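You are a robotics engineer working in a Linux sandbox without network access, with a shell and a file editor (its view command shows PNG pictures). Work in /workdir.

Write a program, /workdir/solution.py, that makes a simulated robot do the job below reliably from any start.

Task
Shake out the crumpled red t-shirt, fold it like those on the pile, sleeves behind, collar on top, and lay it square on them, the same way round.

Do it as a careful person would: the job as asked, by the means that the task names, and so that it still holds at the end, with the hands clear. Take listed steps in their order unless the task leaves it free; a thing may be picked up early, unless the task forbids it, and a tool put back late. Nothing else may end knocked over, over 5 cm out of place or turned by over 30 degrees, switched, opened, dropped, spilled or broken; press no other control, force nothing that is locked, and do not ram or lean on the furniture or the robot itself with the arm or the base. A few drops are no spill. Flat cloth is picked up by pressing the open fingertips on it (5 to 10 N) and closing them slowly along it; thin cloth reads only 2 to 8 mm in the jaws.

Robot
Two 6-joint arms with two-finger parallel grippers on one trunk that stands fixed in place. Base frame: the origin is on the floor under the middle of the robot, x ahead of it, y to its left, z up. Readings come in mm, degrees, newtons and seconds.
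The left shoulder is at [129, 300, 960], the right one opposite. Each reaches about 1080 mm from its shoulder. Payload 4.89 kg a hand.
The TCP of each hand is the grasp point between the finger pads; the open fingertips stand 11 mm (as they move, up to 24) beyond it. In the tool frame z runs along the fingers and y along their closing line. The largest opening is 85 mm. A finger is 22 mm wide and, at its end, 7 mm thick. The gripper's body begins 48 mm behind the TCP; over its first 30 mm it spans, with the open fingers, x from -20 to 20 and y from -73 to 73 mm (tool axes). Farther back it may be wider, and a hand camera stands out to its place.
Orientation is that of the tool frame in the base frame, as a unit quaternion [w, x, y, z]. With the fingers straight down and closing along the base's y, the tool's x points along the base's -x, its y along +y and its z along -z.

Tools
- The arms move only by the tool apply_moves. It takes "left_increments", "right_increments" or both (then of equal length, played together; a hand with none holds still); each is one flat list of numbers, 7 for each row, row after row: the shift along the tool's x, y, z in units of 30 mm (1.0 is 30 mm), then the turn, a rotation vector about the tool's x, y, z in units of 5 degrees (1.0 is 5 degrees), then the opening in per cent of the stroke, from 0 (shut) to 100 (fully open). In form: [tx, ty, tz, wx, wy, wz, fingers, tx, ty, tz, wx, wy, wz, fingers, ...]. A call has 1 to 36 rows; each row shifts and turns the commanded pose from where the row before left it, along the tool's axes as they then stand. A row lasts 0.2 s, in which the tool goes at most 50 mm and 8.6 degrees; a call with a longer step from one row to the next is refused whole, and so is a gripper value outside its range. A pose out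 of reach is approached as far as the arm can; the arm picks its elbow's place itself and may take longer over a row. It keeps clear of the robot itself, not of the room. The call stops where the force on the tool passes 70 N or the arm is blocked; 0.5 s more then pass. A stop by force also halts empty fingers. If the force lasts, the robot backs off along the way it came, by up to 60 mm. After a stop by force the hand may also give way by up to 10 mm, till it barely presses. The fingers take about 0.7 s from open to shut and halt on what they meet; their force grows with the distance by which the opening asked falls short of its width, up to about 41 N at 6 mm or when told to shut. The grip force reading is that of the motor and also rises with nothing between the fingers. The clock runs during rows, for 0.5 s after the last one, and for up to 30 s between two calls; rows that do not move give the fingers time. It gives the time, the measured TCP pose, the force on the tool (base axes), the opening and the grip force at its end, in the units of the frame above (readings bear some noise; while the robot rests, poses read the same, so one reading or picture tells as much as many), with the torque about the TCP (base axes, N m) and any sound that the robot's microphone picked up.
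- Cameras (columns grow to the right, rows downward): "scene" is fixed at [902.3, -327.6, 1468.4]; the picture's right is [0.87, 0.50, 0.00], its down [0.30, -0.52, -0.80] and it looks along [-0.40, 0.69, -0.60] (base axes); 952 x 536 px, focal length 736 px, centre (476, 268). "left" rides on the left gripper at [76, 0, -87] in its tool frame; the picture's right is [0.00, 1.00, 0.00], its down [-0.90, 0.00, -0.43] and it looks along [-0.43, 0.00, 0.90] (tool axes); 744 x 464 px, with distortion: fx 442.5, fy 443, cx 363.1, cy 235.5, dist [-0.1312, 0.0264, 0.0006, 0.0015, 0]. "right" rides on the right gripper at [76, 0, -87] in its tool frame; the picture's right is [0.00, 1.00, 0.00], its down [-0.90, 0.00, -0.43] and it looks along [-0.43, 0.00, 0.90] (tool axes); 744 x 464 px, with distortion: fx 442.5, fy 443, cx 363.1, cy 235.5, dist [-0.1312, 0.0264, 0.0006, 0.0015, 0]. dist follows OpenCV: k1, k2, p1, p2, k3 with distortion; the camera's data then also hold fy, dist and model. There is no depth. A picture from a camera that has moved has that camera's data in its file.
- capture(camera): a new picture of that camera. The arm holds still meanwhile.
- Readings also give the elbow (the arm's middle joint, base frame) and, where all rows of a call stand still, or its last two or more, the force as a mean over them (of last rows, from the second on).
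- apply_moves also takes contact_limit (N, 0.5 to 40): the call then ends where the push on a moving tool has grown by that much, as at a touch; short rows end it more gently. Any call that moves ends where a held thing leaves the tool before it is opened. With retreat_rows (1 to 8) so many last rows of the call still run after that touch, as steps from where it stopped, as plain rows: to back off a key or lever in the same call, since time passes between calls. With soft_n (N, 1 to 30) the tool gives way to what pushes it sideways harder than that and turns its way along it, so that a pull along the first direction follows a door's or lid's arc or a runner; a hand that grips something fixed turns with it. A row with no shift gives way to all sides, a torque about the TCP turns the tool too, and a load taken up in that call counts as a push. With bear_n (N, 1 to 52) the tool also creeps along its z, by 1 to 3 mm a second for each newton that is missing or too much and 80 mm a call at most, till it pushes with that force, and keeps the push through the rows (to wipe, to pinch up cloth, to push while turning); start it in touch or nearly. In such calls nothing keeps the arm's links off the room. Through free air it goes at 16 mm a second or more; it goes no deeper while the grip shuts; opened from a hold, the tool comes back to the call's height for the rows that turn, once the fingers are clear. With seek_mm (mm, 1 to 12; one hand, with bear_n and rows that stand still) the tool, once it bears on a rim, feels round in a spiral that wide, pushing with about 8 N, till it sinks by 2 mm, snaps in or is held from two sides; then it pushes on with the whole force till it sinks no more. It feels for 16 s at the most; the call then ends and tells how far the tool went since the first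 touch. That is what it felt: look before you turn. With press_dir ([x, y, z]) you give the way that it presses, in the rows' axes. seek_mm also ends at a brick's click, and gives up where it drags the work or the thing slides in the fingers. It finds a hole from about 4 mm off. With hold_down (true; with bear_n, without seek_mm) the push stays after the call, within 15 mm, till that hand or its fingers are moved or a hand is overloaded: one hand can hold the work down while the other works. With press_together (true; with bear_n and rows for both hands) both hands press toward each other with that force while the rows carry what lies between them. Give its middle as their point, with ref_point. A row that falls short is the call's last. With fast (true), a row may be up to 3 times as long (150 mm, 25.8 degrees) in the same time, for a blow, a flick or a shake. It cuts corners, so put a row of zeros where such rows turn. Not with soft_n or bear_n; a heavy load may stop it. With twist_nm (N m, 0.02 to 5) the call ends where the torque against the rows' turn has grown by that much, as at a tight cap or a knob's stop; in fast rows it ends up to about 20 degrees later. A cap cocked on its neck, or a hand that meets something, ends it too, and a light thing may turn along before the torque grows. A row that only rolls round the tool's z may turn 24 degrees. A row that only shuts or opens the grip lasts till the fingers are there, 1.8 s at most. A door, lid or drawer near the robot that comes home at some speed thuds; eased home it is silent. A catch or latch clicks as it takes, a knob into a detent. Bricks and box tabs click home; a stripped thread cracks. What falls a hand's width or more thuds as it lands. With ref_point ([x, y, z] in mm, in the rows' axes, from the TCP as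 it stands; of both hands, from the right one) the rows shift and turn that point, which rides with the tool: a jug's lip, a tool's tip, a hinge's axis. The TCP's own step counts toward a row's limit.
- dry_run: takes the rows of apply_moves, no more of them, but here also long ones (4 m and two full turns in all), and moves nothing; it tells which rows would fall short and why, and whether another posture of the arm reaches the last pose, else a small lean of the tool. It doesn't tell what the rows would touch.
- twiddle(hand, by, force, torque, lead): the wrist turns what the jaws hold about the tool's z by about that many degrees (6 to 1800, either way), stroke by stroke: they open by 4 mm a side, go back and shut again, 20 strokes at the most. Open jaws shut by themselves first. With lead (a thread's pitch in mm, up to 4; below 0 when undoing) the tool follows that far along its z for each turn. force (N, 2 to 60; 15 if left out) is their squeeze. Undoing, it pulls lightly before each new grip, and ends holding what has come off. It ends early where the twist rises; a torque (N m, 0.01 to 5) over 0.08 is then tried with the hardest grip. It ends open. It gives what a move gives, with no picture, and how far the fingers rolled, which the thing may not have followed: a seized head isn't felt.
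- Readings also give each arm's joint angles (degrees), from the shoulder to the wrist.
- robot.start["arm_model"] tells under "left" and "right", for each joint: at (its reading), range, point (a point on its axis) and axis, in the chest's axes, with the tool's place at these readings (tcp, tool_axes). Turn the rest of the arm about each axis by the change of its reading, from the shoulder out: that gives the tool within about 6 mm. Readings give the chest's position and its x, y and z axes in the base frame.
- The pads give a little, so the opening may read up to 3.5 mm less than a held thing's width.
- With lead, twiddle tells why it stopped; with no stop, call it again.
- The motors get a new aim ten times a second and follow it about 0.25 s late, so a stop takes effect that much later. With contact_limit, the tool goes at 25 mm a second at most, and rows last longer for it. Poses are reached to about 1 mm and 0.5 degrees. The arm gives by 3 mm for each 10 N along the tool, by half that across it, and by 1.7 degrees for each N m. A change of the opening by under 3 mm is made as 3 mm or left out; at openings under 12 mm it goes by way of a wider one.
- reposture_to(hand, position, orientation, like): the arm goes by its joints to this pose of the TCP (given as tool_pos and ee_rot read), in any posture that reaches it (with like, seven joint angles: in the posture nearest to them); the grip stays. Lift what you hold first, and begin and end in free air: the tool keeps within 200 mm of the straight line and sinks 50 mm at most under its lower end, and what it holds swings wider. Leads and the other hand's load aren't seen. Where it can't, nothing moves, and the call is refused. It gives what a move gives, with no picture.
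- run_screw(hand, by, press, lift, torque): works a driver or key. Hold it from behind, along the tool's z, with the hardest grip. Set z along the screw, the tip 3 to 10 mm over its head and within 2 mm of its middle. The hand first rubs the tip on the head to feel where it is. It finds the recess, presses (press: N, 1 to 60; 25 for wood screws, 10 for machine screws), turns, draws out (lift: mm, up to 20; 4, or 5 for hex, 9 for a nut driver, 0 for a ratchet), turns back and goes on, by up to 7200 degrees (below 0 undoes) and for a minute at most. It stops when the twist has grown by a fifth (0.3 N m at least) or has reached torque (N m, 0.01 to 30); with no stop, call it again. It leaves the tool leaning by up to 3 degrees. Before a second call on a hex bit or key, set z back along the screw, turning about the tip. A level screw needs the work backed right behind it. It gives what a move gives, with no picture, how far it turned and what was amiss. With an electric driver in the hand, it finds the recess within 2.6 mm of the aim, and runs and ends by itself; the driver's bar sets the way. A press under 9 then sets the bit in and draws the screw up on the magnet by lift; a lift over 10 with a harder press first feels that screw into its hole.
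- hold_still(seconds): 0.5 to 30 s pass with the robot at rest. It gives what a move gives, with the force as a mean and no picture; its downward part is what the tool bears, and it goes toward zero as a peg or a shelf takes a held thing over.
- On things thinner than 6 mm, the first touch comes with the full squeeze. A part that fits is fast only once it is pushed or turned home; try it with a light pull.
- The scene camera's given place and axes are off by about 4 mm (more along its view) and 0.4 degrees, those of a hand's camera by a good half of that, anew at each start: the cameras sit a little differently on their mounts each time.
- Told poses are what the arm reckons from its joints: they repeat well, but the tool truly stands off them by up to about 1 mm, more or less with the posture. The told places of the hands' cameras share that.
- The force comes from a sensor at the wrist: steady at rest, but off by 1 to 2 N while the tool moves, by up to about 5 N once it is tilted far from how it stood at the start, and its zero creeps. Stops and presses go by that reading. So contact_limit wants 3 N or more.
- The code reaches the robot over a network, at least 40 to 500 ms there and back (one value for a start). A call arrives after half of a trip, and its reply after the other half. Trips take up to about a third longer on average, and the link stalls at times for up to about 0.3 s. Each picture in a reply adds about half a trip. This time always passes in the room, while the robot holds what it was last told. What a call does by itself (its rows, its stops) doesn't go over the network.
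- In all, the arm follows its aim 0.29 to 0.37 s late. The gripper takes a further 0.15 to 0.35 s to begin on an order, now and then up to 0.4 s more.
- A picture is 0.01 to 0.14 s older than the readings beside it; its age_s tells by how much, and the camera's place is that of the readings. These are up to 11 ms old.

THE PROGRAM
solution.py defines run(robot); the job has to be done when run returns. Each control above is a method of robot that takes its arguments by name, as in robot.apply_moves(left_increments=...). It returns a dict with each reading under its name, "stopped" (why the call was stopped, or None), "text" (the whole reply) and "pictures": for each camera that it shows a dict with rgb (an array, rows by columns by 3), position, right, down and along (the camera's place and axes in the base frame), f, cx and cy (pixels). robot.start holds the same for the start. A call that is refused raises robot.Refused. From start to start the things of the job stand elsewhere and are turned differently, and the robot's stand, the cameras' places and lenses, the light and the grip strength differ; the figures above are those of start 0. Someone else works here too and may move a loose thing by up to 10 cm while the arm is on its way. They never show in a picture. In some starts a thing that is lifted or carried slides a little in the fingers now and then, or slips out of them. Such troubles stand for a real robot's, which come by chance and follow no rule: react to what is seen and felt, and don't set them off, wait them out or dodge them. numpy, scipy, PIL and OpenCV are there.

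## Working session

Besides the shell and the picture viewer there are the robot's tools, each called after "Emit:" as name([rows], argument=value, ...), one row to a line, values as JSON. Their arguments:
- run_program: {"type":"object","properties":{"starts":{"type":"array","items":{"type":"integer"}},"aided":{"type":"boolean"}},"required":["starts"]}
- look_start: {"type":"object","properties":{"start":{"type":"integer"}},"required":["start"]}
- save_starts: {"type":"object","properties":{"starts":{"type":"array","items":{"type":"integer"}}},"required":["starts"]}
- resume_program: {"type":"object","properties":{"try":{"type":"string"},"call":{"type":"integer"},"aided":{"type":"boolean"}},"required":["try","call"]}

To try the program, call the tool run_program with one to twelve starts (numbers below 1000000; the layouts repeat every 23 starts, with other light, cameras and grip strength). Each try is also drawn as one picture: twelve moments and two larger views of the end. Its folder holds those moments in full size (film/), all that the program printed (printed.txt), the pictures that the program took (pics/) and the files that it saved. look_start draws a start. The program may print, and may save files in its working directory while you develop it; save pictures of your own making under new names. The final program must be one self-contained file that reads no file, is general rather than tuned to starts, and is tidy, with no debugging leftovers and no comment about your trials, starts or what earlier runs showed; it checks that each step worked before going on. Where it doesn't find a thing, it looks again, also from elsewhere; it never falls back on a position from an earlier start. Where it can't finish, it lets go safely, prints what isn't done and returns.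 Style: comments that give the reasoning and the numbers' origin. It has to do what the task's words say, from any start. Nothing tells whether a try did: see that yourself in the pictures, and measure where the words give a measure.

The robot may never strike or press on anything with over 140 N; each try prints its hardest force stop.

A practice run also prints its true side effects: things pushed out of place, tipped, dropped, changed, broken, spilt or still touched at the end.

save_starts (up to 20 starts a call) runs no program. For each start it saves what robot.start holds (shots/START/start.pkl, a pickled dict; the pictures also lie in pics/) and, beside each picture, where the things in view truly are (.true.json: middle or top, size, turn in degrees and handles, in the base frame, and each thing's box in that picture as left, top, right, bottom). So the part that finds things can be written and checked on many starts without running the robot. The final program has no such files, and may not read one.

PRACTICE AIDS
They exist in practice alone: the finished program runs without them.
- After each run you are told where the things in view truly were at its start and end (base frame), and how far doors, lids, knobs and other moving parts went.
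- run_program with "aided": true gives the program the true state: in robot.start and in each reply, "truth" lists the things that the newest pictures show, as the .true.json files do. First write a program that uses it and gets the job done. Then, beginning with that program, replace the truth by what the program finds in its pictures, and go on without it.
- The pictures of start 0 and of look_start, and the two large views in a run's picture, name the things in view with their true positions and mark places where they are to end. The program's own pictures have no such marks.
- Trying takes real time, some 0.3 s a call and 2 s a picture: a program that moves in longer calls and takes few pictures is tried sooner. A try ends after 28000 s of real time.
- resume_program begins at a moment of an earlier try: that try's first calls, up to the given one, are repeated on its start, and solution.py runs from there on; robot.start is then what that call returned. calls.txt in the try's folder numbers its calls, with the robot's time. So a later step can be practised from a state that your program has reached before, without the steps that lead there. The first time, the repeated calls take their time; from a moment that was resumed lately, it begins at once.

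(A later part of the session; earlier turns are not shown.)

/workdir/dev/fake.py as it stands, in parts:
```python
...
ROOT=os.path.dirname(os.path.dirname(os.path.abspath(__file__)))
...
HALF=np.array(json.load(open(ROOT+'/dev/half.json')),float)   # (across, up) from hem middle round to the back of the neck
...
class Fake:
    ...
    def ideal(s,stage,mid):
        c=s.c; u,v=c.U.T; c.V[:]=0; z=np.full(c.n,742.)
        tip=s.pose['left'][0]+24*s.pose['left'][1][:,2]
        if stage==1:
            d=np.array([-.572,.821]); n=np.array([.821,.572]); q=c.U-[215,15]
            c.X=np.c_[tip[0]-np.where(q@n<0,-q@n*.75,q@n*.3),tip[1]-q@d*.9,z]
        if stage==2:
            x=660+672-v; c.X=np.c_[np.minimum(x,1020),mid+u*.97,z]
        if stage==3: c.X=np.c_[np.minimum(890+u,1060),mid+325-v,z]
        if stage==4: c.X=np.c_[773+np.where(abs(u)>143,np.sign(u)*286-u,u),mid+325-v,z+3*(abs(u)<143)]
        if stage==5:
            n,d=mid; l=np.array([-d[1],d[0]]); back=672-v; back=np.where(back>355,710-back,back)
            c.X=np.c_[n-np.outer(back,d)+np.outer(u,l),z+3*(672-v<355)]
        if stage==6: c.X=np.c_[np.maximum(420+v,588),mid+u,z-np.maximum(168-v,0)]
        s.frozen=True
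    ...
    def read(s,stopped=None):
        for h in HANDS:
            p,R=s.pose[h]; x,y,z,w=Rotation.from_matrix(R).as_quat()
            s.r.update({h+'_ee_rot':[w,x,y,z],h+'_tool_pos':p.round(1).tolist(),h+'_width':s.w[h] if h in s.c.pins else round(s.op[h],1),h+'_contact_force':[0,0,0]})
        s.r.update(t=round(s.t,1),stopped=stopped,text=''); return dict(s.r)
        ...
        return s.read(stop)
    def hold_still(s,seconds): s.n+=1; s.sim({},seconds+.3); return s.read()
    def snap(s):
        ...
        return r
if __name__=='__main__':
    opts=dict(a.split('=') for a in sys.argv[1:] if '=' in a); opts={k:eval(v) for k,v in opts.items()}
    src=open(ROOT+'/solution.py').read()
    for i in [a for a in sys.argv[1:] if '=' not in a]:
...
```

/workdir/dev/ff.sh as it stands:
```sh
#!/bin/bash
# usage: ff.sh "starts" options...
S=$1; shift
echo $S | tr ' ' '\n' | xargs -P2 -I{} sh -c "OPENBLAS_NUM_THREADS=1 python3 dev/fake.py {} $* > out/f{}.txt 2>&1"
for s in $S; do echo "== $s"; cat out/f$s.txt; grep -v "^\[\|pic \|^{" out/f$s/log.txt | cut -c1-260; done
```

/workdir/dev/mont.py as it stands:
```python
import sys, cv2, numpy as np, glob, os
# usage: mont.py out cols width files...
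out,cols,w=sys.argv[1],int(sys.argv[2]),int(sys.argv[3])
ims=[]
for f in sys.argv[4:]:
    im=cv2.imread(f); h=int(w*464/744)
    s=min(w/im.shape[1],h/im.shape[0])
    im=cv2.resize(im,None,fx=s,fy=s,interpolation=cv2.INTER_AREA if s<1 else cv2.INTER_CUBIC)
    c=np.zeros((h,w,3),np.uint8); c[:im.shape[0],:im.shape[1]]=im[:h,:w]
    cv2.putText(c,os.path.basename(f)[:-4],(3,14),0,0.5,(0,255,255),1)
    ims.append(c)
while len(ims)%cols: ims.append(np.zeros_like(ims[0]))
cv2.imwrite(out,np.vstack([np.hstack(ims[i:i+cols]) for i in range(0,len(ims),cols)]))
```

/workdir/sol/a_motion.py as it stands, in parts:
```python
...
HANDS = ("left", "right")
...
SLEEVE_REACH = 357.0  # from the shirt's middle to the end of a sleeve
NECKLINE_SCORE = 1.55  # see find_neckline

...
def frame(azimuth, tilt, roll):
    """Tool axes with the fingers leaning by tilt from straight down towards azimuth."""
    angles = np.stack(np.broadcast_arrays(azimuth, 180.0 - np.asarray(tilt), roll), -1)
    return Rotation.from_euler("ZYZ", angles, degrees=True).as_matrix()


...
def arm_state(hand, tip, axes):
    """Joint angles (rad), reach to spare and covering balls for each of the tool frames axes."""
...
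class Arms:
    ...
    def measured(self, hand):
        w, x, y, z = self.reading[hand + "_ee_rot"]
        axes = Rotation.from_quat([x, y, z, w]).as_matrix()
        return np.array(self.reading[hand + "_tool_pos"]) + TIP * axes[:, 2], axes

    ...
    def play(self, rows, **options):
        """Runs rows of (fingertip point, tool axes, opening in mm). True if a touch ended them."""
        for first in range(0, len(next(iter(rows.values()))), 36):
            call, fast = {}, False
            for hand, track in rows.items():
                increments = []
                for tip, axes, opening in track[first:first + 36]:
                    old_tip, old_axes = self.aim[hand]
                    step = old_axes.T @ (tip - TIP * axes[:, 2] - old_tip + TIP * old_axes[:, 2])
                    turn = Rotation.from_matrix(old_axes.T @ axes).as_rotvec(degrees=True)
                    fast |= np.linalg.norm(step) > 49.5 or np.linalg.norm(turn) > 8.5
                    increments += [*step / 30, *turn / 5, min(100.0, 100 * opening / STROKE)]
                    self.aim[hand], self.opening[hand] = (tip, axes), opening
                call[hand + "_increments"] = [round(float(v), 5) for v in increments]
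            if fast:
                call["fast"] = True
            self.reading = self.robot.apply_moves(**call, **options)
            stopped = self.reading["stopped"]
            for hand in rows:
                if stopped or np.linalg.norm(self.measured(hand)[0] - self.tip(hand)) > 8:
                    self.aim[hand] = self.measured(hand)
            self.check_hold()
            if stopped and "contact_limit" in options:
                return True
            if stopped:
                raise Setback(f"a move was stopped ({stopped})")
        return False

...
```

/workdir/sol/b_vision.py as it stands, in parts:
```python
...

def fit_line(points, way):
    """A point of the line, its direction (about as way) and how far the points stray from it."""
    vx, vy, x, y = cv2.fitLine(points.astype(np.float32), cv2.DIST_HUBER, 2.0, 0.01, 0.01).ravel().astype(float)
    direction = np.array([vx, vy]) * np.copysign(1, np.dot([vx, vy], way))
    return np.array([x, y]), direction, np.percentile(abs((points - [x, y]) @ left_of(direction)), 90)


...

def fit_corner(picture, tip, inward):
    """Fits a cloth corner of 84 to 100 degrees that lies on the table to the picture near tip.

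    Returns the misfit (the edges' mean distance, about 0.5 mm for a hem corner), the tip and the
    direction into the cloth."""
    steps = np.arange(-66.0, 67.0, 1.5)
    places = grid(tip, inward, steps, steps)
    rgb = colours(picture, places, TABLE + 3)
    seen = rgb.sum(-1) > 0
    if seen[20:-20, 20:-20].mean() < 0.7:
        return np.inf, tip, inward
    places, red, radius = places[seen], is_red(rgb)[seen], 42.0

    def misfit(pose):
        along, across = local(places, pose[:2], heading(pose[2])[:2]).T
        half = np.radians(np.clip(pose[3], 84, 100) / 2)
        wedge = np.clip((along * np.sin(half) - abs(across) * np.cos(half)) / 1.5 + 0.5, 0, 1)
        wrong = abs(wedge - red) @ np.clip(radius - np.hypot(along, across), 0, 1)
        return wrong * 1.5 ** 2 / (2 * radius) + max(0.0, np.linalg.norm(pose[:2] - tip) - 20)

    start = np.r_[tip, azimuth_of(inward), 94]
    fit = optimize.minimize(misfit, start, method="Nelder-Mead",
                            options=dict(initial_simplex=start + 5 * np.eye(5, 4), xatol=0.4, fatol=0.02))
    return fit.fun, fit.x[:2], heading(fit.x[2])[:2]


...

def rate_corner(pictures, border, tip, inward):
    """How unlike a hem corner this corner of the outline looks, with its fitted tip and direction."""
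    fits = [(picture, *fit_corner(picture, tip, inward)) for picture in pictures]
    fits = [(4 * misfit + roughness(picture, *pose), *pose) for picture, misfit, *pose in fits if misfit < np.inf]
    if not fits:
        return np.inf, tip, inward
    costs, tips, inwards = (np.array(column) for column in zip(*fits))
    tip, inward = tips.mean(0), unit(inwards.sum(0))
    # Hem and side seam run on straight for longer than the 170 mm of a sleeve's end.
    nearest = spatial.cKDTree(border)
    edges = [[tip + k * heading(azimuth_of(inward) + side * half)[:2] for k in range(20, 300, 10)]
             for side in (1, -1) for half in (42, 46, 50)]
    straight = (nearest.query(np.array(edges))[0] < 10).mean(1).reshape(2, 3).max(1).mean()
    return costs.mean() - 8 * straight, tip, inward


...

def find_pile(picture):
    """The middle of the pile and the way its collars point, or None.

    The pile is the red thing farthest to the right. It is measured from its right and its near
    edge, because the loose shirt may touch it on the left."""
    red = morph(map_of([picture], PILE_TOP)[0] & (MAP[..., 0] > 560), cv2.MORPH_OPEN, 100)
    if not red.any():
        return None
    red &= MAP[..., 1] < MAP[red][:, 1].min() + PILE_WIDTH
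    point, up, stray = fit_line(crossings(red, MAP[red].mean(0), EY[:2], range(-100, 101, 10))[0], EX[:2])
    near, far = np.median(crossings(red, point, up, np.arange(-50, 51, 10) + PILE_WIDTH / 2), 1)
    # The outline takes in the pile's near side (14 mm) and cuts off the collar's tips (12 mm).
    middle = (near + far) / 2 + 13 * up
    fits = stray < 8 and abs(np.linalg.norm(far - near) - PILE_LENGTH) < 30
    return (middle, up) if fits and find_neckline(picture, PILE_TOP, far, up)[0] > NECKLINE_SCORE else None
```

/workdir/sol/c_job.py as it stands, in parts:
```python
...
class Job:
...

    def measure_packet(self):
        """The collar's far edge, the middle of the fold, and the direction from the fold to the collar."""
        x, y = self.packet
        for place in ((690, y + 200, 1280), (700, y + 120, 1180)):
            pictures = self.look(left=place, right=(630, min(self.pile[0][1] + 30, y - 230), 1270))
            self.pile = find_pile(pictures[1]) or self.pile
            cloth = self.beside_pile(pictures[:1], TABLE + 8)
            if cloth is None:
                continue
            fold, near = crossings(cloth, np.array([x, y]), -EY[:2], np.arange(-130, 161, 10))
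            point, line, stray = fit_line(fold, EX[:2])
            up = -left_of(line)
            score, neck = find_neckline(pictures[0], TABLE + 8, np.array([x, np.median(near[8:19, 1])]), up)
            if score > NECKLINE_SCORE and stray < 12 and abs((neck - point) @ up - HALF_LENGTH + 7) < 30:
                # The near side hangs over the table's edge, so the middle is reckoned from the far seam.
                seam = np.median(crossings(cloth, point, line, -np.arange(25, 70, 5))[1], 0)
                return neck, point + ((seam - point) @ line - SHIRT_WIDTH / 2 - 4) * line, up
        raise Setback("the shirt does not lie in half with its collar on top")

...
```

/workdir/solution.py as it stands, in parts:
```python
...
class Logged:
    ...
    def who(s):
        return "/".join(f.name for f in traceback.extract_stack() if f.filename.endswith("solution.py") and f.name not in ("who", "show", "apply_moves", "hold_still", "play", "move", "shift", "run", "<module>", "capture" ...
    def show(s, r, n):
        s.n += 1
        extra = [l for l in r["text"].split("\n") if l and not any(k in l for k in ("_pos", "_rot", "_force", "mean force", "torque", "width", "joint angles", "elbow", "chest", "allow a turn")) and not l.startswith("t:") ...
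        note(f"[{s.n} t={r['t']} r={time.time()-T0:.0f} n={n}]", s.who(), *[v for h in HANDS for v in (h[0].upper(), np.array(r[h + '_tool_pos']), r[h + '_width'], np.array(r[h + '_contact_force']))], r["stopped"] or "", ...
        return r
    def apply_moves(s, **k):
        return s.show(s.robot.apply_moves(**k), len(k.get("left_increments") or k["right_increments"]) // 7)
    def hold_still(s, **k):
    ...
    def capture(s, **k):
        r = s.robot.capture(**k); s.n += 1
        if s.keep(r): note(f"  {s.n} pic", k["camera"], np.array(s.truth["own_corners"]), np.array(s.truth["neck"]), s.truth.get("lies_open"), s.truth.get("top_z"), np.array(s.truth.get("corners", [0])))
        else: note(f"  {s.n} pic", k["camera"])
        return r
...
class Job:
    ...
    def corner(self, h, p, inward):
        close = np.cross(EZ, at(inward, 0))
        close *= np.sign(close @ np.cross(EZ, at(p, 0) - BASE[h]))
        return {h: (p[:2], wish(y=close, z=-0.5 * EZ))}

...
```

View /workdir/out/a.png

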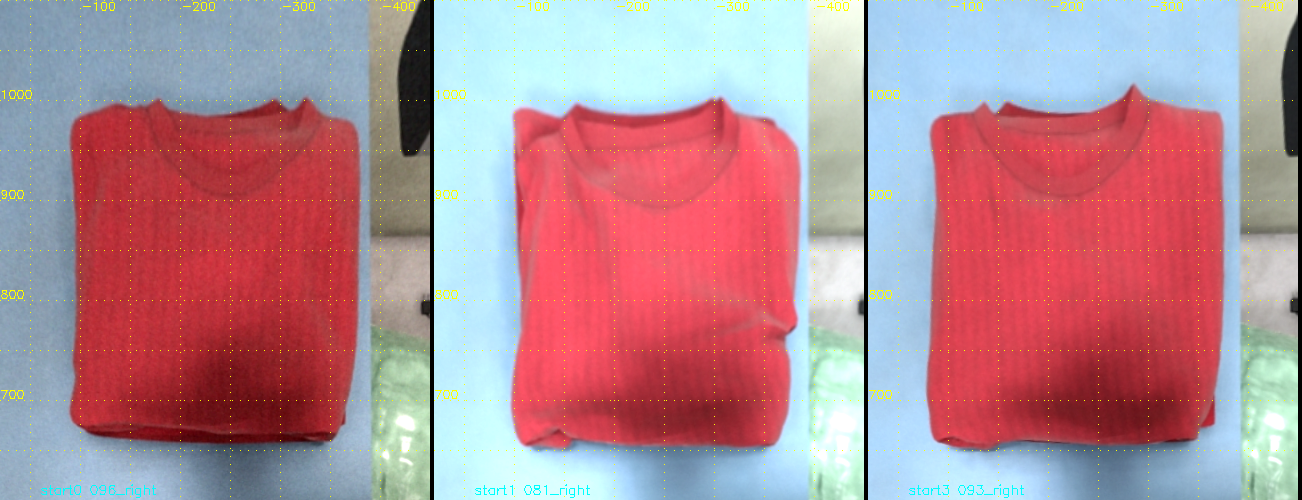

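View /workdir/runs/015_start0/film.png

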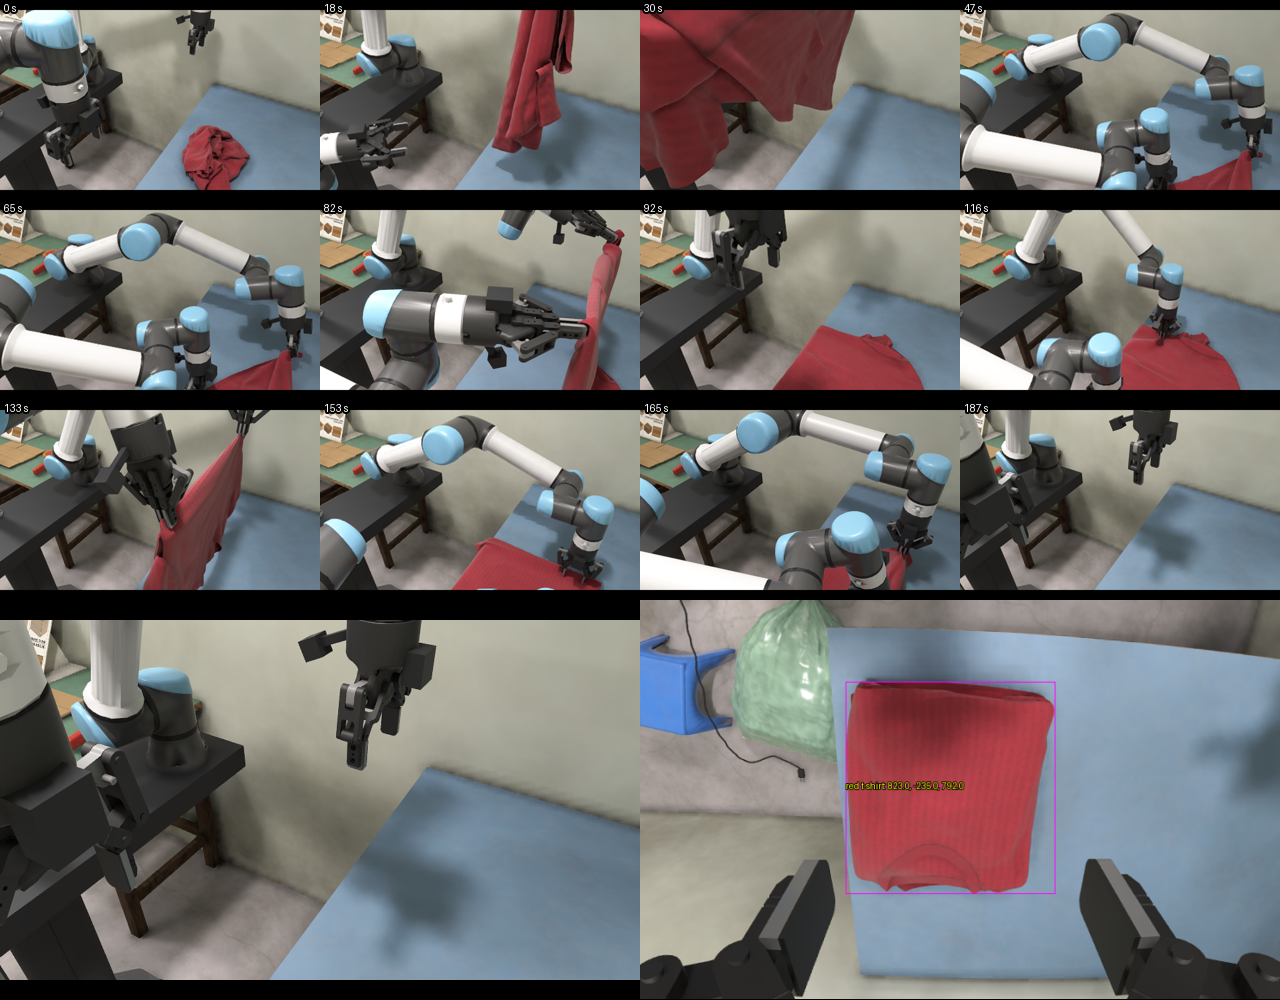

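```bash
cd /workdir; cat > dev/log2.py <<'EOF'


# ---- development logging (not part of the final program)
import time, traceback
LOG = open("log.txt", "w"); T0 = time.time()
def note(*a):
    def f(v):
        if isinstance(v, np.ndarray):
            if v.size and abs(v).max() <= 1.0001: v = v * 100
            return np.array2string(v.round(), separator=",", max_line_width=999).replace(" ", "").replace(".", "").replace("\n", "")
        if isinstance(v, (float, np.floating)): return f"{v:.1f}"
        if isinstance(v, (tuple, list)): return "(" + " ".join(map(f, v)) + ")"
        return str(v)
    LOG.write(" ".join(map(f, a)) + "\n"); LOG.flush()
class Logged:
    def __init__(s, robot):
        s.robot, s.start, s.Refused, s.n = robot, robot.start, robot.Refused, 0
    def who(s):
        return "/".join(f.name for f in traceback.extract_stack() if f.filename.endswith("solution.py") and f.name not in ("who", "show", "apply_moves", "hold_still", "play", "move", "shift", "run", "<module>", "capture", "picture", "<listcomp>", "<genexpr>", "<lambda>", "work", "wrapped"))
    def show(s, r, n):
        s.n += 1
        extra = [l for l in r["text"].split("\n") if l and not any(k in l for k in ("_pos", "_rot", "_force", "mean force", "torque", "width", "joint angles", "elbow", "chest", "allow a turn")) and not l.startswith("t:")]
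        note(f"[{s.n} t={r['t']} r={time.time()-T0:.0f} n={n}]", s.who(), *[v for h in HANDS for v in (h[0].upper(), np.array(r[h + '_tool_pos']), r[h + '_width'], np.array(r[h + '_contact_force']) * 1.001)], (r["stopped"] or "")[:90], *[e[:160] for e in extra])
        return r
    def apply_moves(s, **k):
        return s.show(s.robot.apply_moves(**k), len(k.get("left_increments") or k["right_increments"]) // 7)
    def hold_still(s, **k):
        return s.show(s.robot.hold_still(**k), 0)
    def capture(s, **k):
        r = s.robot.capture(**k); s.n += 1
        note(f"  {s.n} pic", k["camera"])
        return r
def spy(name, show=lambda a, r: r, owner=None):
    f = getattr(owner, name) if owner else globals()[name]
    def wrapped(*a, **k):
        r = f(*a, **k)
        v = show(a, r)
        if v is not None: note("    ", name, v)
        return r
    if owner: setattr(owner, name, wrapped)
    else: globals()[name] = wrapped
spy("find_neckline"); spy("find_pile"); spy("fit_line"); spy("rate_corner"); spy("fit_corner")
spy("plan", lambda a, r: (a[1], "FAULT", max(f for _, _, f in r)) if max(f for _, _, f in r) > 0 else None, Arms)
spy("measure_packet", owner=Job)
_print = print
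def print(*a): _print(*a); note("PRINT", *a)
_run = run
def run(robot):
    try: _run(Logged(robot))
    except Exception: note(traceback.format_exc()); raise
EOF
python3 - <<'EOF'
import re
s=open('dev/fake.py').read()
s=s[:s.index("if __name__=='__main__':")]+'''def patch(G,f,idealise=True):
    J=G['Job']
    def neckline(picture,height,near,up):
        if height==G['PILE_TOP']: return 2.5,near
        c=f.c; n=c.X[f.corner[4]]; T=c.T[np.hypot(*(c.U[c.T].mean(1)-HALF[-1]).T)<85]
        nz=np.cross(c.X[T[:,1]]-c.X[T[:,0]],c.X[T[:,2]]-c.X[T[:,0]])[:,2].sum()
        if height>G['PILE_TOP']: return 2.5,near
        l=G['local'](n[:2],near,up)
        return (2.5,n[:2]) if (nz>0 or height>G['TABLE']+5) and abs(l[0])<45 and abs(l[1])<90 else (1.0,near)
    G['find_neckline']=neckline
    def after(name,fn):
        old=getattr(J,name)
        def wrapped(self,*a):
            r=old(self,*a); fn(self,r); return r
        setattr(J,name,wrapped)
    if idealise:
        after('lay_out',lambda j,r:f.ideal(1,0))
        after('shake_out',lambda j,r:f.ideal(6,j.lane))
        after('fold_in_half',lambda j,r:f.ideal(5,(j.packet+[0,0],np.array([0,-1.]))) if r==j.fold_onto_pile else 0)
if __name__=='__main__':
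    opts=dict(a.split('=') for a in sys.argv[1:] if '=' in a); opts={k:eval(v) for k,v in opts.items()}
    src=open(ROOT+'/solution.py').read(); idealise=opts.pop('ideal',True)
    for i in [a for a in sys.argv[1:] if '=' not in a]:
        t=time.time(); out=f'{ROOT}/out/f{i}'; f=Fake(int(i),out,aided=False,**opts); os.chdir(out); G={}; exec(compile(src,'solution.py','exec'),G); patch(G,f,idealise); G['run'](f)
        X=f.c.X; print(f'start {i}: t={f.t:.0f} real={time.time()-t:.0f} x {np.percentile(X[:,0]-f.pile[0],[0,100]).round()} y {np.percentile(X[:,1]-f.pile[1],[0,100]).round()} neck {(X[f.corner[4]]-f.pile).round()}',flush=True)
'''
s=s.replace("if stage==6: c.X=np.c_[np.maximum(420+v,588),mid+u,z-np.maximum(168-v,0)]","if stage==6: c.X=np.c_[np.maximum(375+v,588),mid+u,z-np.maximum(213-v,0)]")
open('dev/fake.py','w').write(s)
EOF
cat > mk.sh <<'EOF'
#!/bin/bash
# mk.sh [log]
cd /workdir
cat sol/a_motion.py sol/b_vision.py sol/c_job.py > solution.py
[ "$1" = log ] && cat dev/log2.py >> solution.py
python3 -m py_compile solution.py && rm -rf __pycache__
EOF
chmod +x mk.sh; mv mk.sh dev/mk.sh; tail -c 200 sol/b_vision.py | xxd | tail -2; dev/mk.sh log; nproc; time dev/ff.sh "20 7"
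```

```text
2
== 20
  WARN call 37 left reach [ 680.  194. 1370.] j=[-7. 37.  0. 10.  2. -3.] slack=-7 gap=243
  WARN call 122 left reach [ 680.  194. 1370.] j=[-7. 37.  0. 10.  2. -3.] slack=-7 gap=243
  WARN call 211 left reach [ 680.  194. 1370.] j=[-7. 37.  0. 10.  2. -3.] slack=-7 gap=243
the shirt does not lie flat
the hands do not hold the ends of the hem
the hands do not hold the ends of the hem
the shirt does not lie flat
the hands do not hold the ends of the hem
the hands do not hold the ends of the hem
the shirt does not lie flat
the hands do not hold the ends of the hem
the hands do not hold the ends of the hem
Not done: the shirt is not folded.
start 20: t=567 real=194 x [-263.  196.] y [106. 820.] neck [186. 463. -27.]
     fit_line ([805,-475] [100,-0] 2.0)
     find_pile ([850,-339] [100,-0])
     fit_corner (0.4 [856,34] [-100,-8])
     fit_corner (0.4 [856,33] [-100,-7])
     rate_corner (-1.0 [856,34] [-100,-8])
     fit_corner (4.2 [818,-27] [-62,79])
     fit_corner (0.9 [809,-26] [-28,96])
     rate_corner (10.4 [813,-26] [-46,89])
     fit_corner (3.7 [666,-23] [93,36])
     fit_corner (1.4 [668,-6] [85,53])
     rate_corner (12.1 [667,-14] [90,45])
     fit_corner (2.0 [658,169] [81,-58])
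     fit_corner (5.3 [646,171] [98,-19])
     rate_corner (18.7 [652,170] [92,-39])
     fit_corner (1.8 [799,169] [-83,-55])
     fit_corner (5.3 [806,179] [-100,-9])
     rate_corner (15.9 [802,174] [-94,-34])
     fit_corner (0.3 [855,34] [-100,-8])
     fit_corner (0.4 [742,76] [98,-20])
     fit_corner (0.4 [743,76] [98,-17])
     fit_line ([650,-1] [25,-97] 34.8)
     fit_line ([660,129] [13,99] 44.5)
PRINT the shirt does not lie flat
     fit_line ([805,-475] [100,-0] 2.0)
     find_pile ([850,-339] [100,-0])
     fit_corner (0.4 [884,487] [-23,-97])
     fit_corner (inf [884,484] [-24,-97])
     rate_corner (-4.4 [884,487] [-23,-97])
     fit_corner (0.4 [759,407] [96,-30])
     fit_corner (0.4 [759,406] [96,-29])
     rate_corner (-0.8 [759,406] [96,-29])
     fit_corner (0.7 [759,-145] [96,27])
     fit_corner (0.5 [759,-147] [96,29])
     rate_corner (0.6 [759,-146] [96,28])
     fit_corner (1.7 [1051,60] [-95,33])
     fit_corner (1.3 [1047,60] [-100,3])
     rate_corner (5.1 [1049,60] [-98,18])
     fit_corner (21.7 [927,-166] [-87,50])
     fit_corner (21.0 [927,-166] [-87,50])
     rate_corner (84.0 [927,-166] [-87,50])
     fit_corner (1.6 [1051,200] [-95,-32])
     fit_corner (1.8 [1051,199] [-94,-34])
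     rate_corner (5.5 [1051,200] [-94,-33])
     fit_corner (0.3 [883,487] [-21,-98])
     fit_corner (0.4 [742,75] [99,-16])
     fit_corner (0.4 [743,76] [98,-18])
PRINT the hands do not hold the ends of the hem
     fit_corner (0.4 [742,75] [99,-16])
     fit_corner (0.4 [743,76] [98,-18])
PRINT the hands do not hold the ends of the hem
     fit_line ([805,-475] [100,-0] 2.0)
     find_pile ([850,-339] [100,-0])
     fit_corner (3.0 [828,534] [-45,-89])
     fit_corner (inf [817,529] [12,-99])
     rate_corner (28.0 [828,534] [-45,-89])
     fit_corner (0.9 [755,-45] [-41,91])
     fit_corner (0.9 [755,-46] [-42,91])
     rate_corner (-1.5 [755,-45] [-41,91])
     fit_corner (0.8 [756,-44] [-42,91])
     fit_corner (0.4 [742,77] [98,-19])
     fit_corner (0.4 [743,76] [98,-18])
     fit_line ([650,-1] [25,-97] 34.8)
     fit_line ([660,130] [13,99] 44.5)
PRINT the shirt does not lie flat
     fit_line ([805,-475] [100,-0] 2.0)
     find_pile ([850,-339] [100,-0])
     fit_corner (0.4 [883,488] [-22,-98])
     fit_corner (inf [882,485] [-20,-98])
     rate_corner (-4.9 [883,488] [-22,-98])
     fit_corner (0.4 [759,407] [96,-29])
     fit_corner (0.4 [759,406] [96,-29])
     rate_corner (-0.9 [759,406] [96,-29])
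     fit_corner (0.7 [759,-145] [96,27])
     fit_corner (0.5 [759,-147] [96,29])
     rate_corner (0.6 [759,-146] [96,28])
     fit_corner (1.7 [1051,60] [-94,33])
     fit_corner (1.3 [1049,60] [-100,2])
     rate_corner (5.3 [1050,60] [-98,18])
     fit_corner (21.7 [927,-166] [-87,49])
     fit_corner (20.9 [927,-166] [-84,54])
     rate_corner (83.6 [927,-166] [-86,52])
     fit_corner (1.6 [1052,200] [-95,-30])
     fit_corner (1.8 [1051,199] [-95,-32])
     rate_corner (5.8 [1051,199] [-95,-31])
     fit_corner (0.3 [883,487] [-20,-98])
     fit_corner (0.4 [742,76] [98,-19])
     fit_corner (0.4 [743,76] [99,-17])
PRINT the hands do not hold the ends of the hem
     fit_corner (0.4 [742,77] [98,-20])
     fit_corner (0.4 [743,76] [98,-18])
PRINT the hands do not hold the ends of the hem
     fit_line ([805,-475] [100,0] 2.0)
     find_pile ([850,-339] [100,0])
     fit_corner (2.8 [775,518] [83,-56])
     fit_corner (inf [781,516] [71,-70])
     rate_corner (18.4 [775,518] [83,-56])
     fit_corner (0.4 [844,0] [-94,35])
     fit_corner (0.4 [844,-1] [-94,34])
     rate_corner (-0.3 [844,-0] [-94,35])
     fit_corner (1.3 [622,102] [96,-29])
     fit_corner (1.3 [622,102] [96,-29])
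     rate_corner (3.0 [622,102] [96,-29])
     fit_corner (2.4 [896,128] [-91,42])
     fit_corner (2.3 [896,127] [-90,44])
     rate_corner (7.5 [896,128] [-90,43])
     fit_corner (3.0 [649,20] [71,71])
     fit_corner (3.0 [648,21] [73,68])
     rate_corner (10.4 [649,20] [72,70])
     fit_corner (0.4 [843,0] [-94,35])
     fit_corner (0.4 [742,77] [98,-20])
     fit_corner (0.4 [743,76] [98,-18])
     fit_line ([650,-1] [25,-97] 34.8)
     fit_line ([660,129] [13,99] 44.5)
PRINT the shirt does not lie flat
     fit_line ([805,-474] [100,0] 2.0)
     find_pile ([850,-338] [100,0])
     fit_corner (0.3 [883,487] [-22,-97])
     fit_corner (inf [883,484] [-22,-97])
     rate_corner (-5.2 [883,487] [-22,-97])
     fit_corner (0.4 [759,407] [95,-30])
     fit_corner (0.4 [759,406] [95,-30])
     rate_corner (-0.9 [759,407] [95,-30])
     fit_corner (0.7 [759,-145] [96,27])
     fit_corner (0.5 [759,-147] [96,29])
     rate_corner (0.5 [759,-146] [96,28])
     fit_corner (1.7 [1050,60] [-94,33])
     fit_corner (1.4 [1049,61] [-100,1])
     rate_corner (5.5 [1050,60] [-98,18])
     fit_corner (21.7 [927,-166] [-87,50])
     fit_corner (21.1 [927,-166] [-87,50])
     rate_corner (84.2 [927,-166] [-87,50])
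     fit_corner (1.9 [1052,200] [-95,-30])
     fit_corner (1.7 [1051,199] [-95,-33])
     rate_corner (6.3 [1052,199] [-95,-31])
     fit_corner (0.4 [883,487] [-21,-98])
     fit_corner (0.4 [742,77] [98,-18])
     fit_corner (0.4 [743,77] [98,-17])
PRINT the hands do not hold the ends of the hem
     fit_corner (0.4 [742,76] [99,-17])
     fit_corner (0.4 [743,77] [98,-18])
PRINT the hands do not hold the ends of the hem
     fit_line ([805,-475] [100,-0] 2.0)
     find_pile ([851,-339] [100,-0])
     fit_corner (3.3 [843,536] [42,-91])
     fit_corner (inf [849,533] [2,-100])
     rate_corner (24.9 [843,536] [42,-91])
     fit_corner (1.1 [620,14] [82,57])
     fit_corner (1.0 [620,13] [81,58])
     rate_corner (4.3 [620,13] [82,58])
     fit_corner (0.8 [815,-12] [-60,80])
     fit_corner (0.8 [815,-12] [-61,80])
     rate_corner (-0.7 [815,-12] [-60,80])
     fit_corner (1.7 [669,305] [87,-49])
     fit_corner (1.9 [668,305] [87,-49])
     rate_corner (5.7 [668,305] [87,-49])
     fit_corner (1.6 [878,108] [-77,63])
     fit_corner (1.7 [878,108] [-79,61])
     rate_corner (6.0 [878,108] [-78,62])
     fit_corner (2.7 [644,173] [100,5])
     fit_corner (2.6 [643,172] [100,6])
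     rate_corner (9.5 [643,172] [100,5])
     fit_corner (0.8 [815,-11] [-61,79])
     fit_corner (0.4 [742,75] [99,-16])
     fit_corner (0.4 [743,76] [98,-18])
PRINT Not done: the shirt is not folded.
== 7
the shirt lies with its back up
the shirt lies with its back up
the corner is no longer where it was seen
the corner is no longer where it was seen
the shirt lies with its back up
the shirt lies with its back up
the shirt lies with its back up
the corner is no longer where it was seen
the shirt lies with its back up
the corner is no longer where it was seen
Not done: the shirt is not folded.
start 7: t=564 real=203 x [-263.  196.] y [ 35. 749.] neck [186. 392. -27.]
     fit_line ([844,-277] [100,-0] 0.0)
     find_pile ([851,-141] [100,-0])
     fit_corner (0.4 [872,201] [-97,25])
     fit_corner (0.4 [871,201] [-97,23])
     rate_corner (-0.7 [872,201] [-97,24])
     fit_corner (2.0 [810,160] [-3,100])
     fit_corner (0.9 [808,160] [4,100])
     rate_corner (5.0 [809,160] [1,100])
     fit_corner (1.8 [869,363] [-96,-27])
     fit_corner (2.7 [872,384] [-100,3])
     rate_corner (11.3 [870,373] [-99,-12])
     fit_corner (1.2 [681,221] [97,24])
     fit_corner (1.6 [680,228] [97,24])
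     rate_corner (7.6 [680,224] [97,24])
     fit_corner (0.5 [870,203] [-98,22])
     fit_corner (0.4 [742,274] [98,-18])
     fit_corner (0.4 [742,274] [98,-18])
     fit_line ([648,33] [100,-2] 1.4)
     fit_line ([655,486] [100,-0] 2.0)
PRINT the shirt lies with its back up
     fit_line ([831,-277] [100,0] 0.0)
     find_pile ([851,-141] [100,0])
     fit_corner (0.5 [880,606] [-31,-95])
     fit_corner (inf [880,603] [-31,-95])
     rate_corner (-0.8 [880,606] [-31,-95])
     fit_corner (2.7 [753,53] [87,50])
     fit_corner (4.3 [747,62] [97,23])
     rate_corner (12.5 [750,57] [93,36])
     fit_corner (0.6 [1035,483] [-77,-64])
     fit_corner (0.5 [1035,482] [-77,-63])
     rate_corner (-3.3 [1035,483] [-77,-63])
     fit_corner (0.5 [1034,31] [-72,70])
     fit_corner (2.6 [1041,34] [-83,56])
     rate_corner (1.4 [1037,33] [-78,63])
     fit_corner (0.4 [756,43] [74,67])
     fit_corner (0.4 [742,274] [98,-18])
     fit_corner (0.4 [742,275] [98,-19])
     fit_line ([648,33] [100,-2] 1.4)
     fit_line ([649,486] [100,0] 0.0)
PRINT the shirt lies with its back up
     fit_line ([841,-277] [100,-0] 0.0)
     find_pile ([851,-141] [100,-0])
     fit_corner (0.6 [887,606] [-37,-93])
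     fit_corner (inf [885,603] [-32,-95])
     rate_corner (-0.1 [887,606] [-37,-93])
     fit_corner (0.6 [1043,477] [-72,-69])
     fit_corner (0.9 [1044,483] [-65,-76])
     rate_corner (1.1 [1043,480] [-69,-73])
     fit_corner (0.5 [1028,30] [-72,70])
     fit_corner (2.7 [1038,46] [-93,37])
     rate_corner (8.2 [1033,38] [-84,55])
     fit_corner (2.3 [781,80] [84,54])
     fit_corner (2.5 [781,79] [84,54])
     rate_corner (8.4 [781,80] [84,54])
     fit_corner (2.3 [786,392] [89,-45])
     fit_corner (2.0 [786,390] [90,-43])
     rate_corner (7.7 [786,391] [90,-44])
     fit_corner (2.3 [781,80] [85,52])
PRINT the corner is no longer where it was seen
     fit_line ([841,-277] [100,-0] 0.0)
     find_pile ([851,-141] [100,-0])
     fit_corner (0.6 [887,606] [-35,-94])
     fit_corner (inf [886,604] [-33,-94])
     rate_corner (-0.2 [887,606] [-35,-94])
     fit_corner (0.6 [1044,474] [-75,-66])
     fit_corner (0.7 [1044,483] [-65,-76])
     rate_corner (0.7 [1044,479] [-70,-71])
     fit_corner (0.5 [1028,31] [-72,70])
     fit_corner (2.4 [1039,48] [-94,34])
     rate_corner (7.4 [1033,40] [-85,53])
     fit_corner (2.2 [782,79] [84,55])
     fit_corner (2.5 [780,80] [86,51])
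     rate_corner (8.4 [781,80] [85,53])
     fit_corner (2.2 [786,392] [89,-45])
     fit_corner (2.2 [786,391] [90,-43])
     rate_corner (7.7 [786,392] [90,-44])
     fit_corner (2.2 [782,79] [84,54])
     fit_corner (0.4 [742,274] [99,-16])
     fit_corner (inf [742,274] [99,-16])
PRINT the corner is no longer where it was seen
     fit_corner (0.4 [742,274] [99,-16])
     fit_corner (inf [742,274] [99,-16])
     fit_line ([643,33] [100,-2] 1.0)
     fit_line ([655,486] [100,0] 0.0)
PRINT the shirt lies with its back up
     fit_line ([831,-277] [100,0] 0.0)
     find_pile ([851,-141] [100,0])
     fit_corner (0.6 [880,606] [-29,-96])
     fit_corner (inf [880,603] [-30,-95])
     rate_corner (-0.8 [880,606] [-29,-96])
     fit_corner (0.4 [1034,481] [-77,-63])
     fit_corner (0.4 [1033,480] [-77,-64])
     rate_corner (-4.2 [1033,480] [-77,-63])
     fit_corner (0.5 [1033,30] [-70,71])
     fit_corner (2.7 [1042,34] [-85,53])
     rate_corner (2.3 [1038,32] [-78,63])
     fit_corner (0.6 [799,483] [71,-70])
     fit_corner (inf [803,480] [70,-71])
     rate_corner (-3.8 [799,483] [71,-70])
     fit_corner (1.7 [801,67] [72,69])
     fit_corner (1.5 [800,67] [75,67])
     rate_corner (1.7 [800,67] [74,68])
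     fit_corner (1.5 [801,67] [73,69])
     fit_corner (0.4 [742,274] [99,-17])
     fit_corner (0.4 [742,275] [98,-18])
     fit_line ([648,33] [100,-2] 1.4)
     fit_line ([663,486] [100,0] 0.0)
PRINT the shirt lies with its back up
     fit_line ([817,-277] [100,0] 0.0)
     find_pile ([851,-141] [100,0])
     fit_corner (0.6 [881,606] [-33,-94])
     fit_corner (inf [880,603] [-34,-94])
     rate_corner (-0.6 [881,606] [-33,-94])
     fit_corner (0.5 [1029,28] [-72,69])
     fit_corner (3.5 [1040,36] [-92,39])
     rate_corner (6.8 [1035,32] [-83,55])
     fit_corner (0.6 [1029,483] [-74,-67])
     fit_corner (0.4 [1028,483] [-74,-68])
     rate_corner (-3.4 [1028,483] [-74,-68])
     fit_corner (3.5 [793,54] [92,39])
     fit_corner (7.0 [793,56] [94,35])
     rate_corner (19.9 [793,55] [93,37])
     fit_corner (2.2 [776,361] [99,12])
     fit_corner (2.2 [776,360] [99,13])
     rate_corner (14.2 [776,360] [99,12])
     fit_corner (0.4 [1031,30] [-73,68])
     fit_corner (0.4 [742,274] [98,-18])
     fit_corner (0.4 [742,275] [98,-18])
     fit_line ([648,33] [100,-2] 1.4)
     fit_line ([663,486] [100,0] 0.0)
PRINT the shirt lies with its back up
     fit_line ([831,-277] [100,0] 0.0)
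     find_pile ([851,-141] [100,0])
     fit_corner (0.6 [884,606] [-34,-94])
     fit_corner (inf [882,603] [-32,-95])
     rate_corner (-0.3 [884,606] [-34,-94])
     fit_corner (0.5 [1036,33] [-75,67])
     fit_corner (2.1 [1040,34] [-82,57])
     rate_corner (0.0 [1038,34] [-79,62])
     fit_corner (0.5 [1032,483] [-64,-77])
     fit_corner (0.6 [1033,482] [-67,-75])
     rate_corner (-3.4 [1032,483] [-65,-76])
     fit_corner (28.7 [849,32] [99,14])
     fit_corner (33.8 [851,34] [61,79])
     rate_corner (124.5 [850,33] [87,50])
     fit_corner (1.9 [778,57] [76,66])
     fit_corner (2.5 [773,64] [87,50])
     rate_corner (5.4 [776,60] [81,58])
     fit_corner (2.1 [772,404] [78,-62])
     fit_corner (2.3 [772,404] [78,-62])
     rate_corner (5.7 [772,404] [78,-62])
     fit_corner (2.1 [780,55] [75,67])
PRINT the corner is no longer where it was seen
     fit_line ([831,-277] [100,0] 0.0)
     find_pile ([851,-141] [100,0])
     fit_corner (0.6 [885,606] [-37,-93])
     fit_corner (inf [883,603] [-33,-94])
     rate_corner (0.0 [885,606] [-37,-93])
     fit_corner (0.4 [1037,33] [-74,67])
     fit_corner (1.6 [1042,34] [-82,57])
     rate_corner (-1.6 [1039,33] [-78,62])
     fit_corner (0.6 [1033,482] [-67,-74])
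     fit_corner (0.6 [1032,483] [-64,-77])
     rate_corner (-3.0 [1033,483] [-65,-76])
     fit_corner (29.4 [853,34] [83,56])
     fit_corner (33.9 [855,35] [50,87])
     rate_corner (126.9 [854,35] [68,73])
     fit_corner (1.8 [779,55] [75,66])
     fit_corner (2.7 [773,63] [88,47])
     rate_corner (5.3 [776,59] [82,57])
     fit_corner (2.4 [774,405] [77,-63])
     fit_corner (2.3 [773,404] [78,-62])
     rate_corner (5.8 [773,405] [78,-63])
     fit_corner (2.1 [779,56] [78,63])
     fit_corner (0.4 [742,274] [98,-18])
     fit_corner (0.4 [742,274] [98,-18])
     fit_line ([648,33] [100,-2] 1.4)
     fit_line ([662,486] [100,0] 0.2)
PRINT the shirt lies with its back up
     fit_line ([831,-277] [100,-0] 0.0)
     find_pile ([851,-141] [100,-0])
     fit_corner (0.7 [878,606] [-27,-96])
     fit_corner (inf [877,603] [-23,-97])
     rate_corner (0.1 [878,606] [-27,-96])
     fit_corner (16.7 [844,37] [95,32])
     fit_corner (21.9 [844,37] [100,-3])
     rate_corner (80.6 [844,37] [99,15])
     fit_corner (0.6 [1038,480] [-67,-74])
     fit_corner (0.6 [1039,483] [-64,-77])
     rate_corner (0.6 [1039,481] [-66,-76])
     fit_corner (1.2 [1022,26] [-65,76])
     fit_corner (5.6 [1037,32] [-89,45])
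     rate_corner (16.2 [1029,29] [-78,62])
     fit_corner (2.5 [786,121] [84,54])
     fit_corner (2.3 [786,120] [84,55])
     rate_corner (8.5 [786,121] [84,54])
     fit_corner (3.6 [814,431] [99,-11])
     fit_corner (3.6 [815,432] [99,-14])
     rate_corner (18.8 [815,432] [99,-13])
     fit_corner (2.4 [785,123] [87,49])
PRINT the corner is no longer where it was seen
     fit_line ([831,-277] [100,-0] 0.0)
     find_pile ([851,-141] [100,-0])
     fit_corner (0.7 [878,606] [-26,-97])
     fit_corner (inf [877,604] [-24,-97])
     rate_corner (-0.1 [878,606] [-26,-97])
     fit_corner (17.7 [845,36] [95,32])
     fit_corner (22.5 [845,36] [99,-13])
     rate_corner (83.4 [845,36] [100,10])
     fit_corner (0.6 [1038,479] [-68,-73])
     fit_corner (0.7 [1040,483] [-64,-77])
     rate_corner (0.6 [1039,481] [-66,-75])
     fit_corner (1.3 [1023,26] [-65,76])
     fit_corner (5.7 [1036,32] [-89,45])
     rate_corner (16.7 [1030,29] [-79,62])
     fit_corner (2.4 [786,121] [84,54])
     fit_corner (2.3 [785,121] [85,53])
     rate_corner (8.0 [786,121] [84,53])
     fit_corner (3.8 [815,432] [99,-13])
     fit_corner (3.6 [815,438] [98,-21])
     rate_corner (18.6 [815,435] [99,-17])
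     fit_corner (2.3 [785,123] [87,49])
     fit_corner (0.4 [742,275] [98,-18])
     fit_corner (0.4 [743,274] [98,-18])
PRINT Not done: the shirt is not folded.bash: xxd: command not found

real	3m23.071s
user	6m29.757s
sys	0m2.512s
```

```bash
cd /workdir; sed -i 's/(nz>0 or/(nz<0 or/' dev/fake.py; cat > dev/ff.sh <<'EOF'
#!/bin/bash
# usage: ff.sh "starts" options...
S=$1; shift
echo $S | tr ' ' '\n' | xargs -P2 -I{} sh -c "OPENBLAS_NUM_THREADS=1 python3 dev/fake.py {} $* > out/f{}.txt 2>&1"
for s in $S; do echo "== $s"; cat out/f$s.txt | head -40; grep "FAULT\|Error" out/f$s/log.txt | sort | uniq -c | head; done
EOF
grep -n "^\[3[0-9] \|^\[4[0-2] \| 3[0-9] pic\| 4[0-2] pic" out/f20/log.txt | cut -c1-200; ls out/f20 | grep -v json | grep -v "^v" | head -20
```

```text
50:[30 t=51.9 r=17 n=6] shake_out/carry L [958,304,1445] 4 [0,0,0] R [958,-56,1437] 4 [0,0,0] 
51:[31 t=55.5 r=19 n=14] shake_out L [888,304,1225] 4 [0,0,0] R [888,-56,1217] 4 [0,0,0] 
52:[32 t=59.1 r=21 n=14] shake_out/carry L [455,307,799] 4 [0,0,0] R [459,-47,799] 4 [0,0,0] 
53:[33 t=60.9 r=22 n=5] shake_out/let_go L [444,307,878] 40.0 [0,0,0] R [459,-47,879] 40.0 [0,0,0] 
54:[34 t=62.7 r=22 n=5] fold_in_half/look L [686,191,1314] 85.0 [0,0,0] R [620,-160,1244] 85.0 [0,0,0] 
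55:  35 pic left
56:  36 pic right
60:[37 t=65.4 r=22 n=5] put_down/let_go L [676,195,1394] 40.0 [0,0,0] R [620,-160,1324] 40.0 [0,0,0] 
61:[38 t=67.0 r=22 n=4] put_down L [568,556,1224] 40.0 [0,0,0] R [570,-300,1224] 40.0 [0,0,0] 
62:[39 t=68.6 r=22 n=4] take_first_corner/survey/look L [650,300,1314] 85.0 [0,0,0] R [630,-200,1314] 85.0 [0,0,0] 
63:  40 pic left
64:  41 pic right
85:[42 t=71.7 r=23 n=7] take_first_corner/pinch_corner L [878,462,854] 42.0 [0,0,0] R [630,-200,1314] 85.0 [0,0,0] 
002_left.png
003_right.png
005_left.png
020_right.png
022_right.png
035_left.png
036_right.png
040_left.png
041_right.png
043_left.png
056_right.png
058_right.png
074_right.png
076_right.png
087_left.png
088_right.png
090_left.png
105_right.png
107_right.png
120_left.png
```

```bash
cd /workdir; python3 dev/mont.py out/a.png 2 640 out/f20/035_left.png out/f20/036_right.png runs/015_start0/pics/050_left.png runs/015_start0/pics/051_right.png
```

```text
(no output)
```

View /workdir/out/a.png

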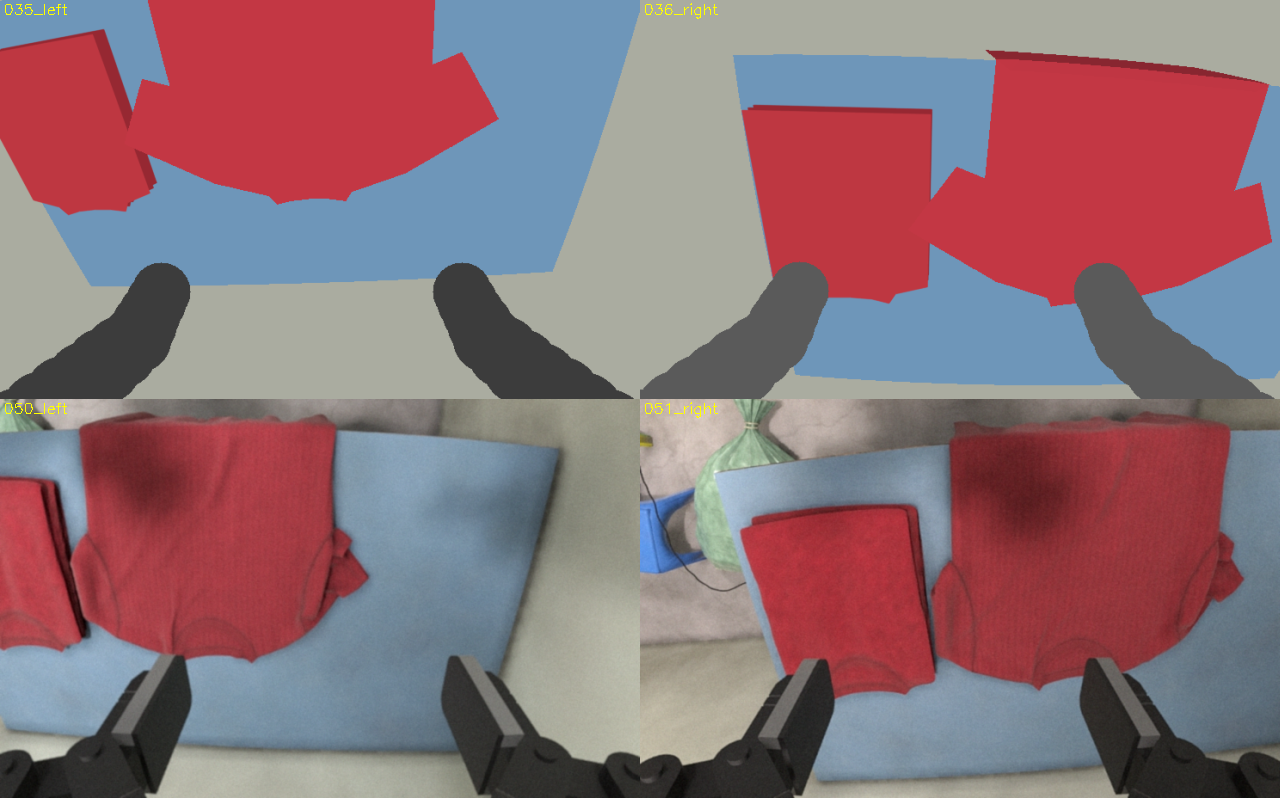

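```bash
cd /workdir; python3 - <<'EOF'
exec(open('sol/a_motion.py').read())
F=frame(0.,0.,0.)[None]
for h,p in [('left',(690,190,1290)),('left',(655,190,1280)),('left',(650,190,1280)),('left',(650,210,1280)),('left',(650,145,1270)),('left',(650,145,1250)),('left',(650,165,1260)),('left',(700,65,1180)),('left',(670,65,1180)),('left',(800,130,1020)),('left',(800,80,1020)),
 ('left',(650,300,1290)),('left',(600,380,1380)),('left',(620,330,1350)),('right',(630,-200,1290)),('right',(660,-300,1260)),('right',(660,-90,1330)),('right',(620,-70,1230)),('right',(620,130,1230)),('right',(560,210,1150)),
 ('right',(620,-160,1220)),('right',(620,-20,1220)),('right',(630,-105,1270)),('right',(650,-133,1230)),('right',(720,-133,1120)),('left',(690,67,1200)),('left',(690,267,1200))]:
    j,s,b=arm_state(h,np.array(p,float),F); print(h,p,round(s[0]))
EOF
```

```text
left (690, 190, 1290) 1
left (655, 190, 1280) 31
left (650, 190, 1280) 34
left (650, 210, 1280) 39
left (650, 145, 1270) 30
left (650, 145, 1250) 44
left (650, 165, 1260) 43
left (700, 65, 1180) 30
left (670, 65, 1180) 50
left (800, 130, 1020) 60
left (800, 80, 1020) 42
left (650, 300, 1290) 47
left (600, 380, 1380) 10
left (620, 330, 1350) 21
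right (630, -200, 1290) 42
right (660, -300, 1260) 64
right (660, -90, 1330) -38
right (620, -70, 1230) 51
right (620, 130, 1230) -44
right (560, 210, 1150) -13
right (620, -160, 1220) 89
right (620, -20, 1220) 38
right (630, -105, 1270) 29
right (650, -133, 1230) 55
right (720, -133, 1120) 75
left (690, 67, 1200) 25
left (690, 267, 1200) 81
```

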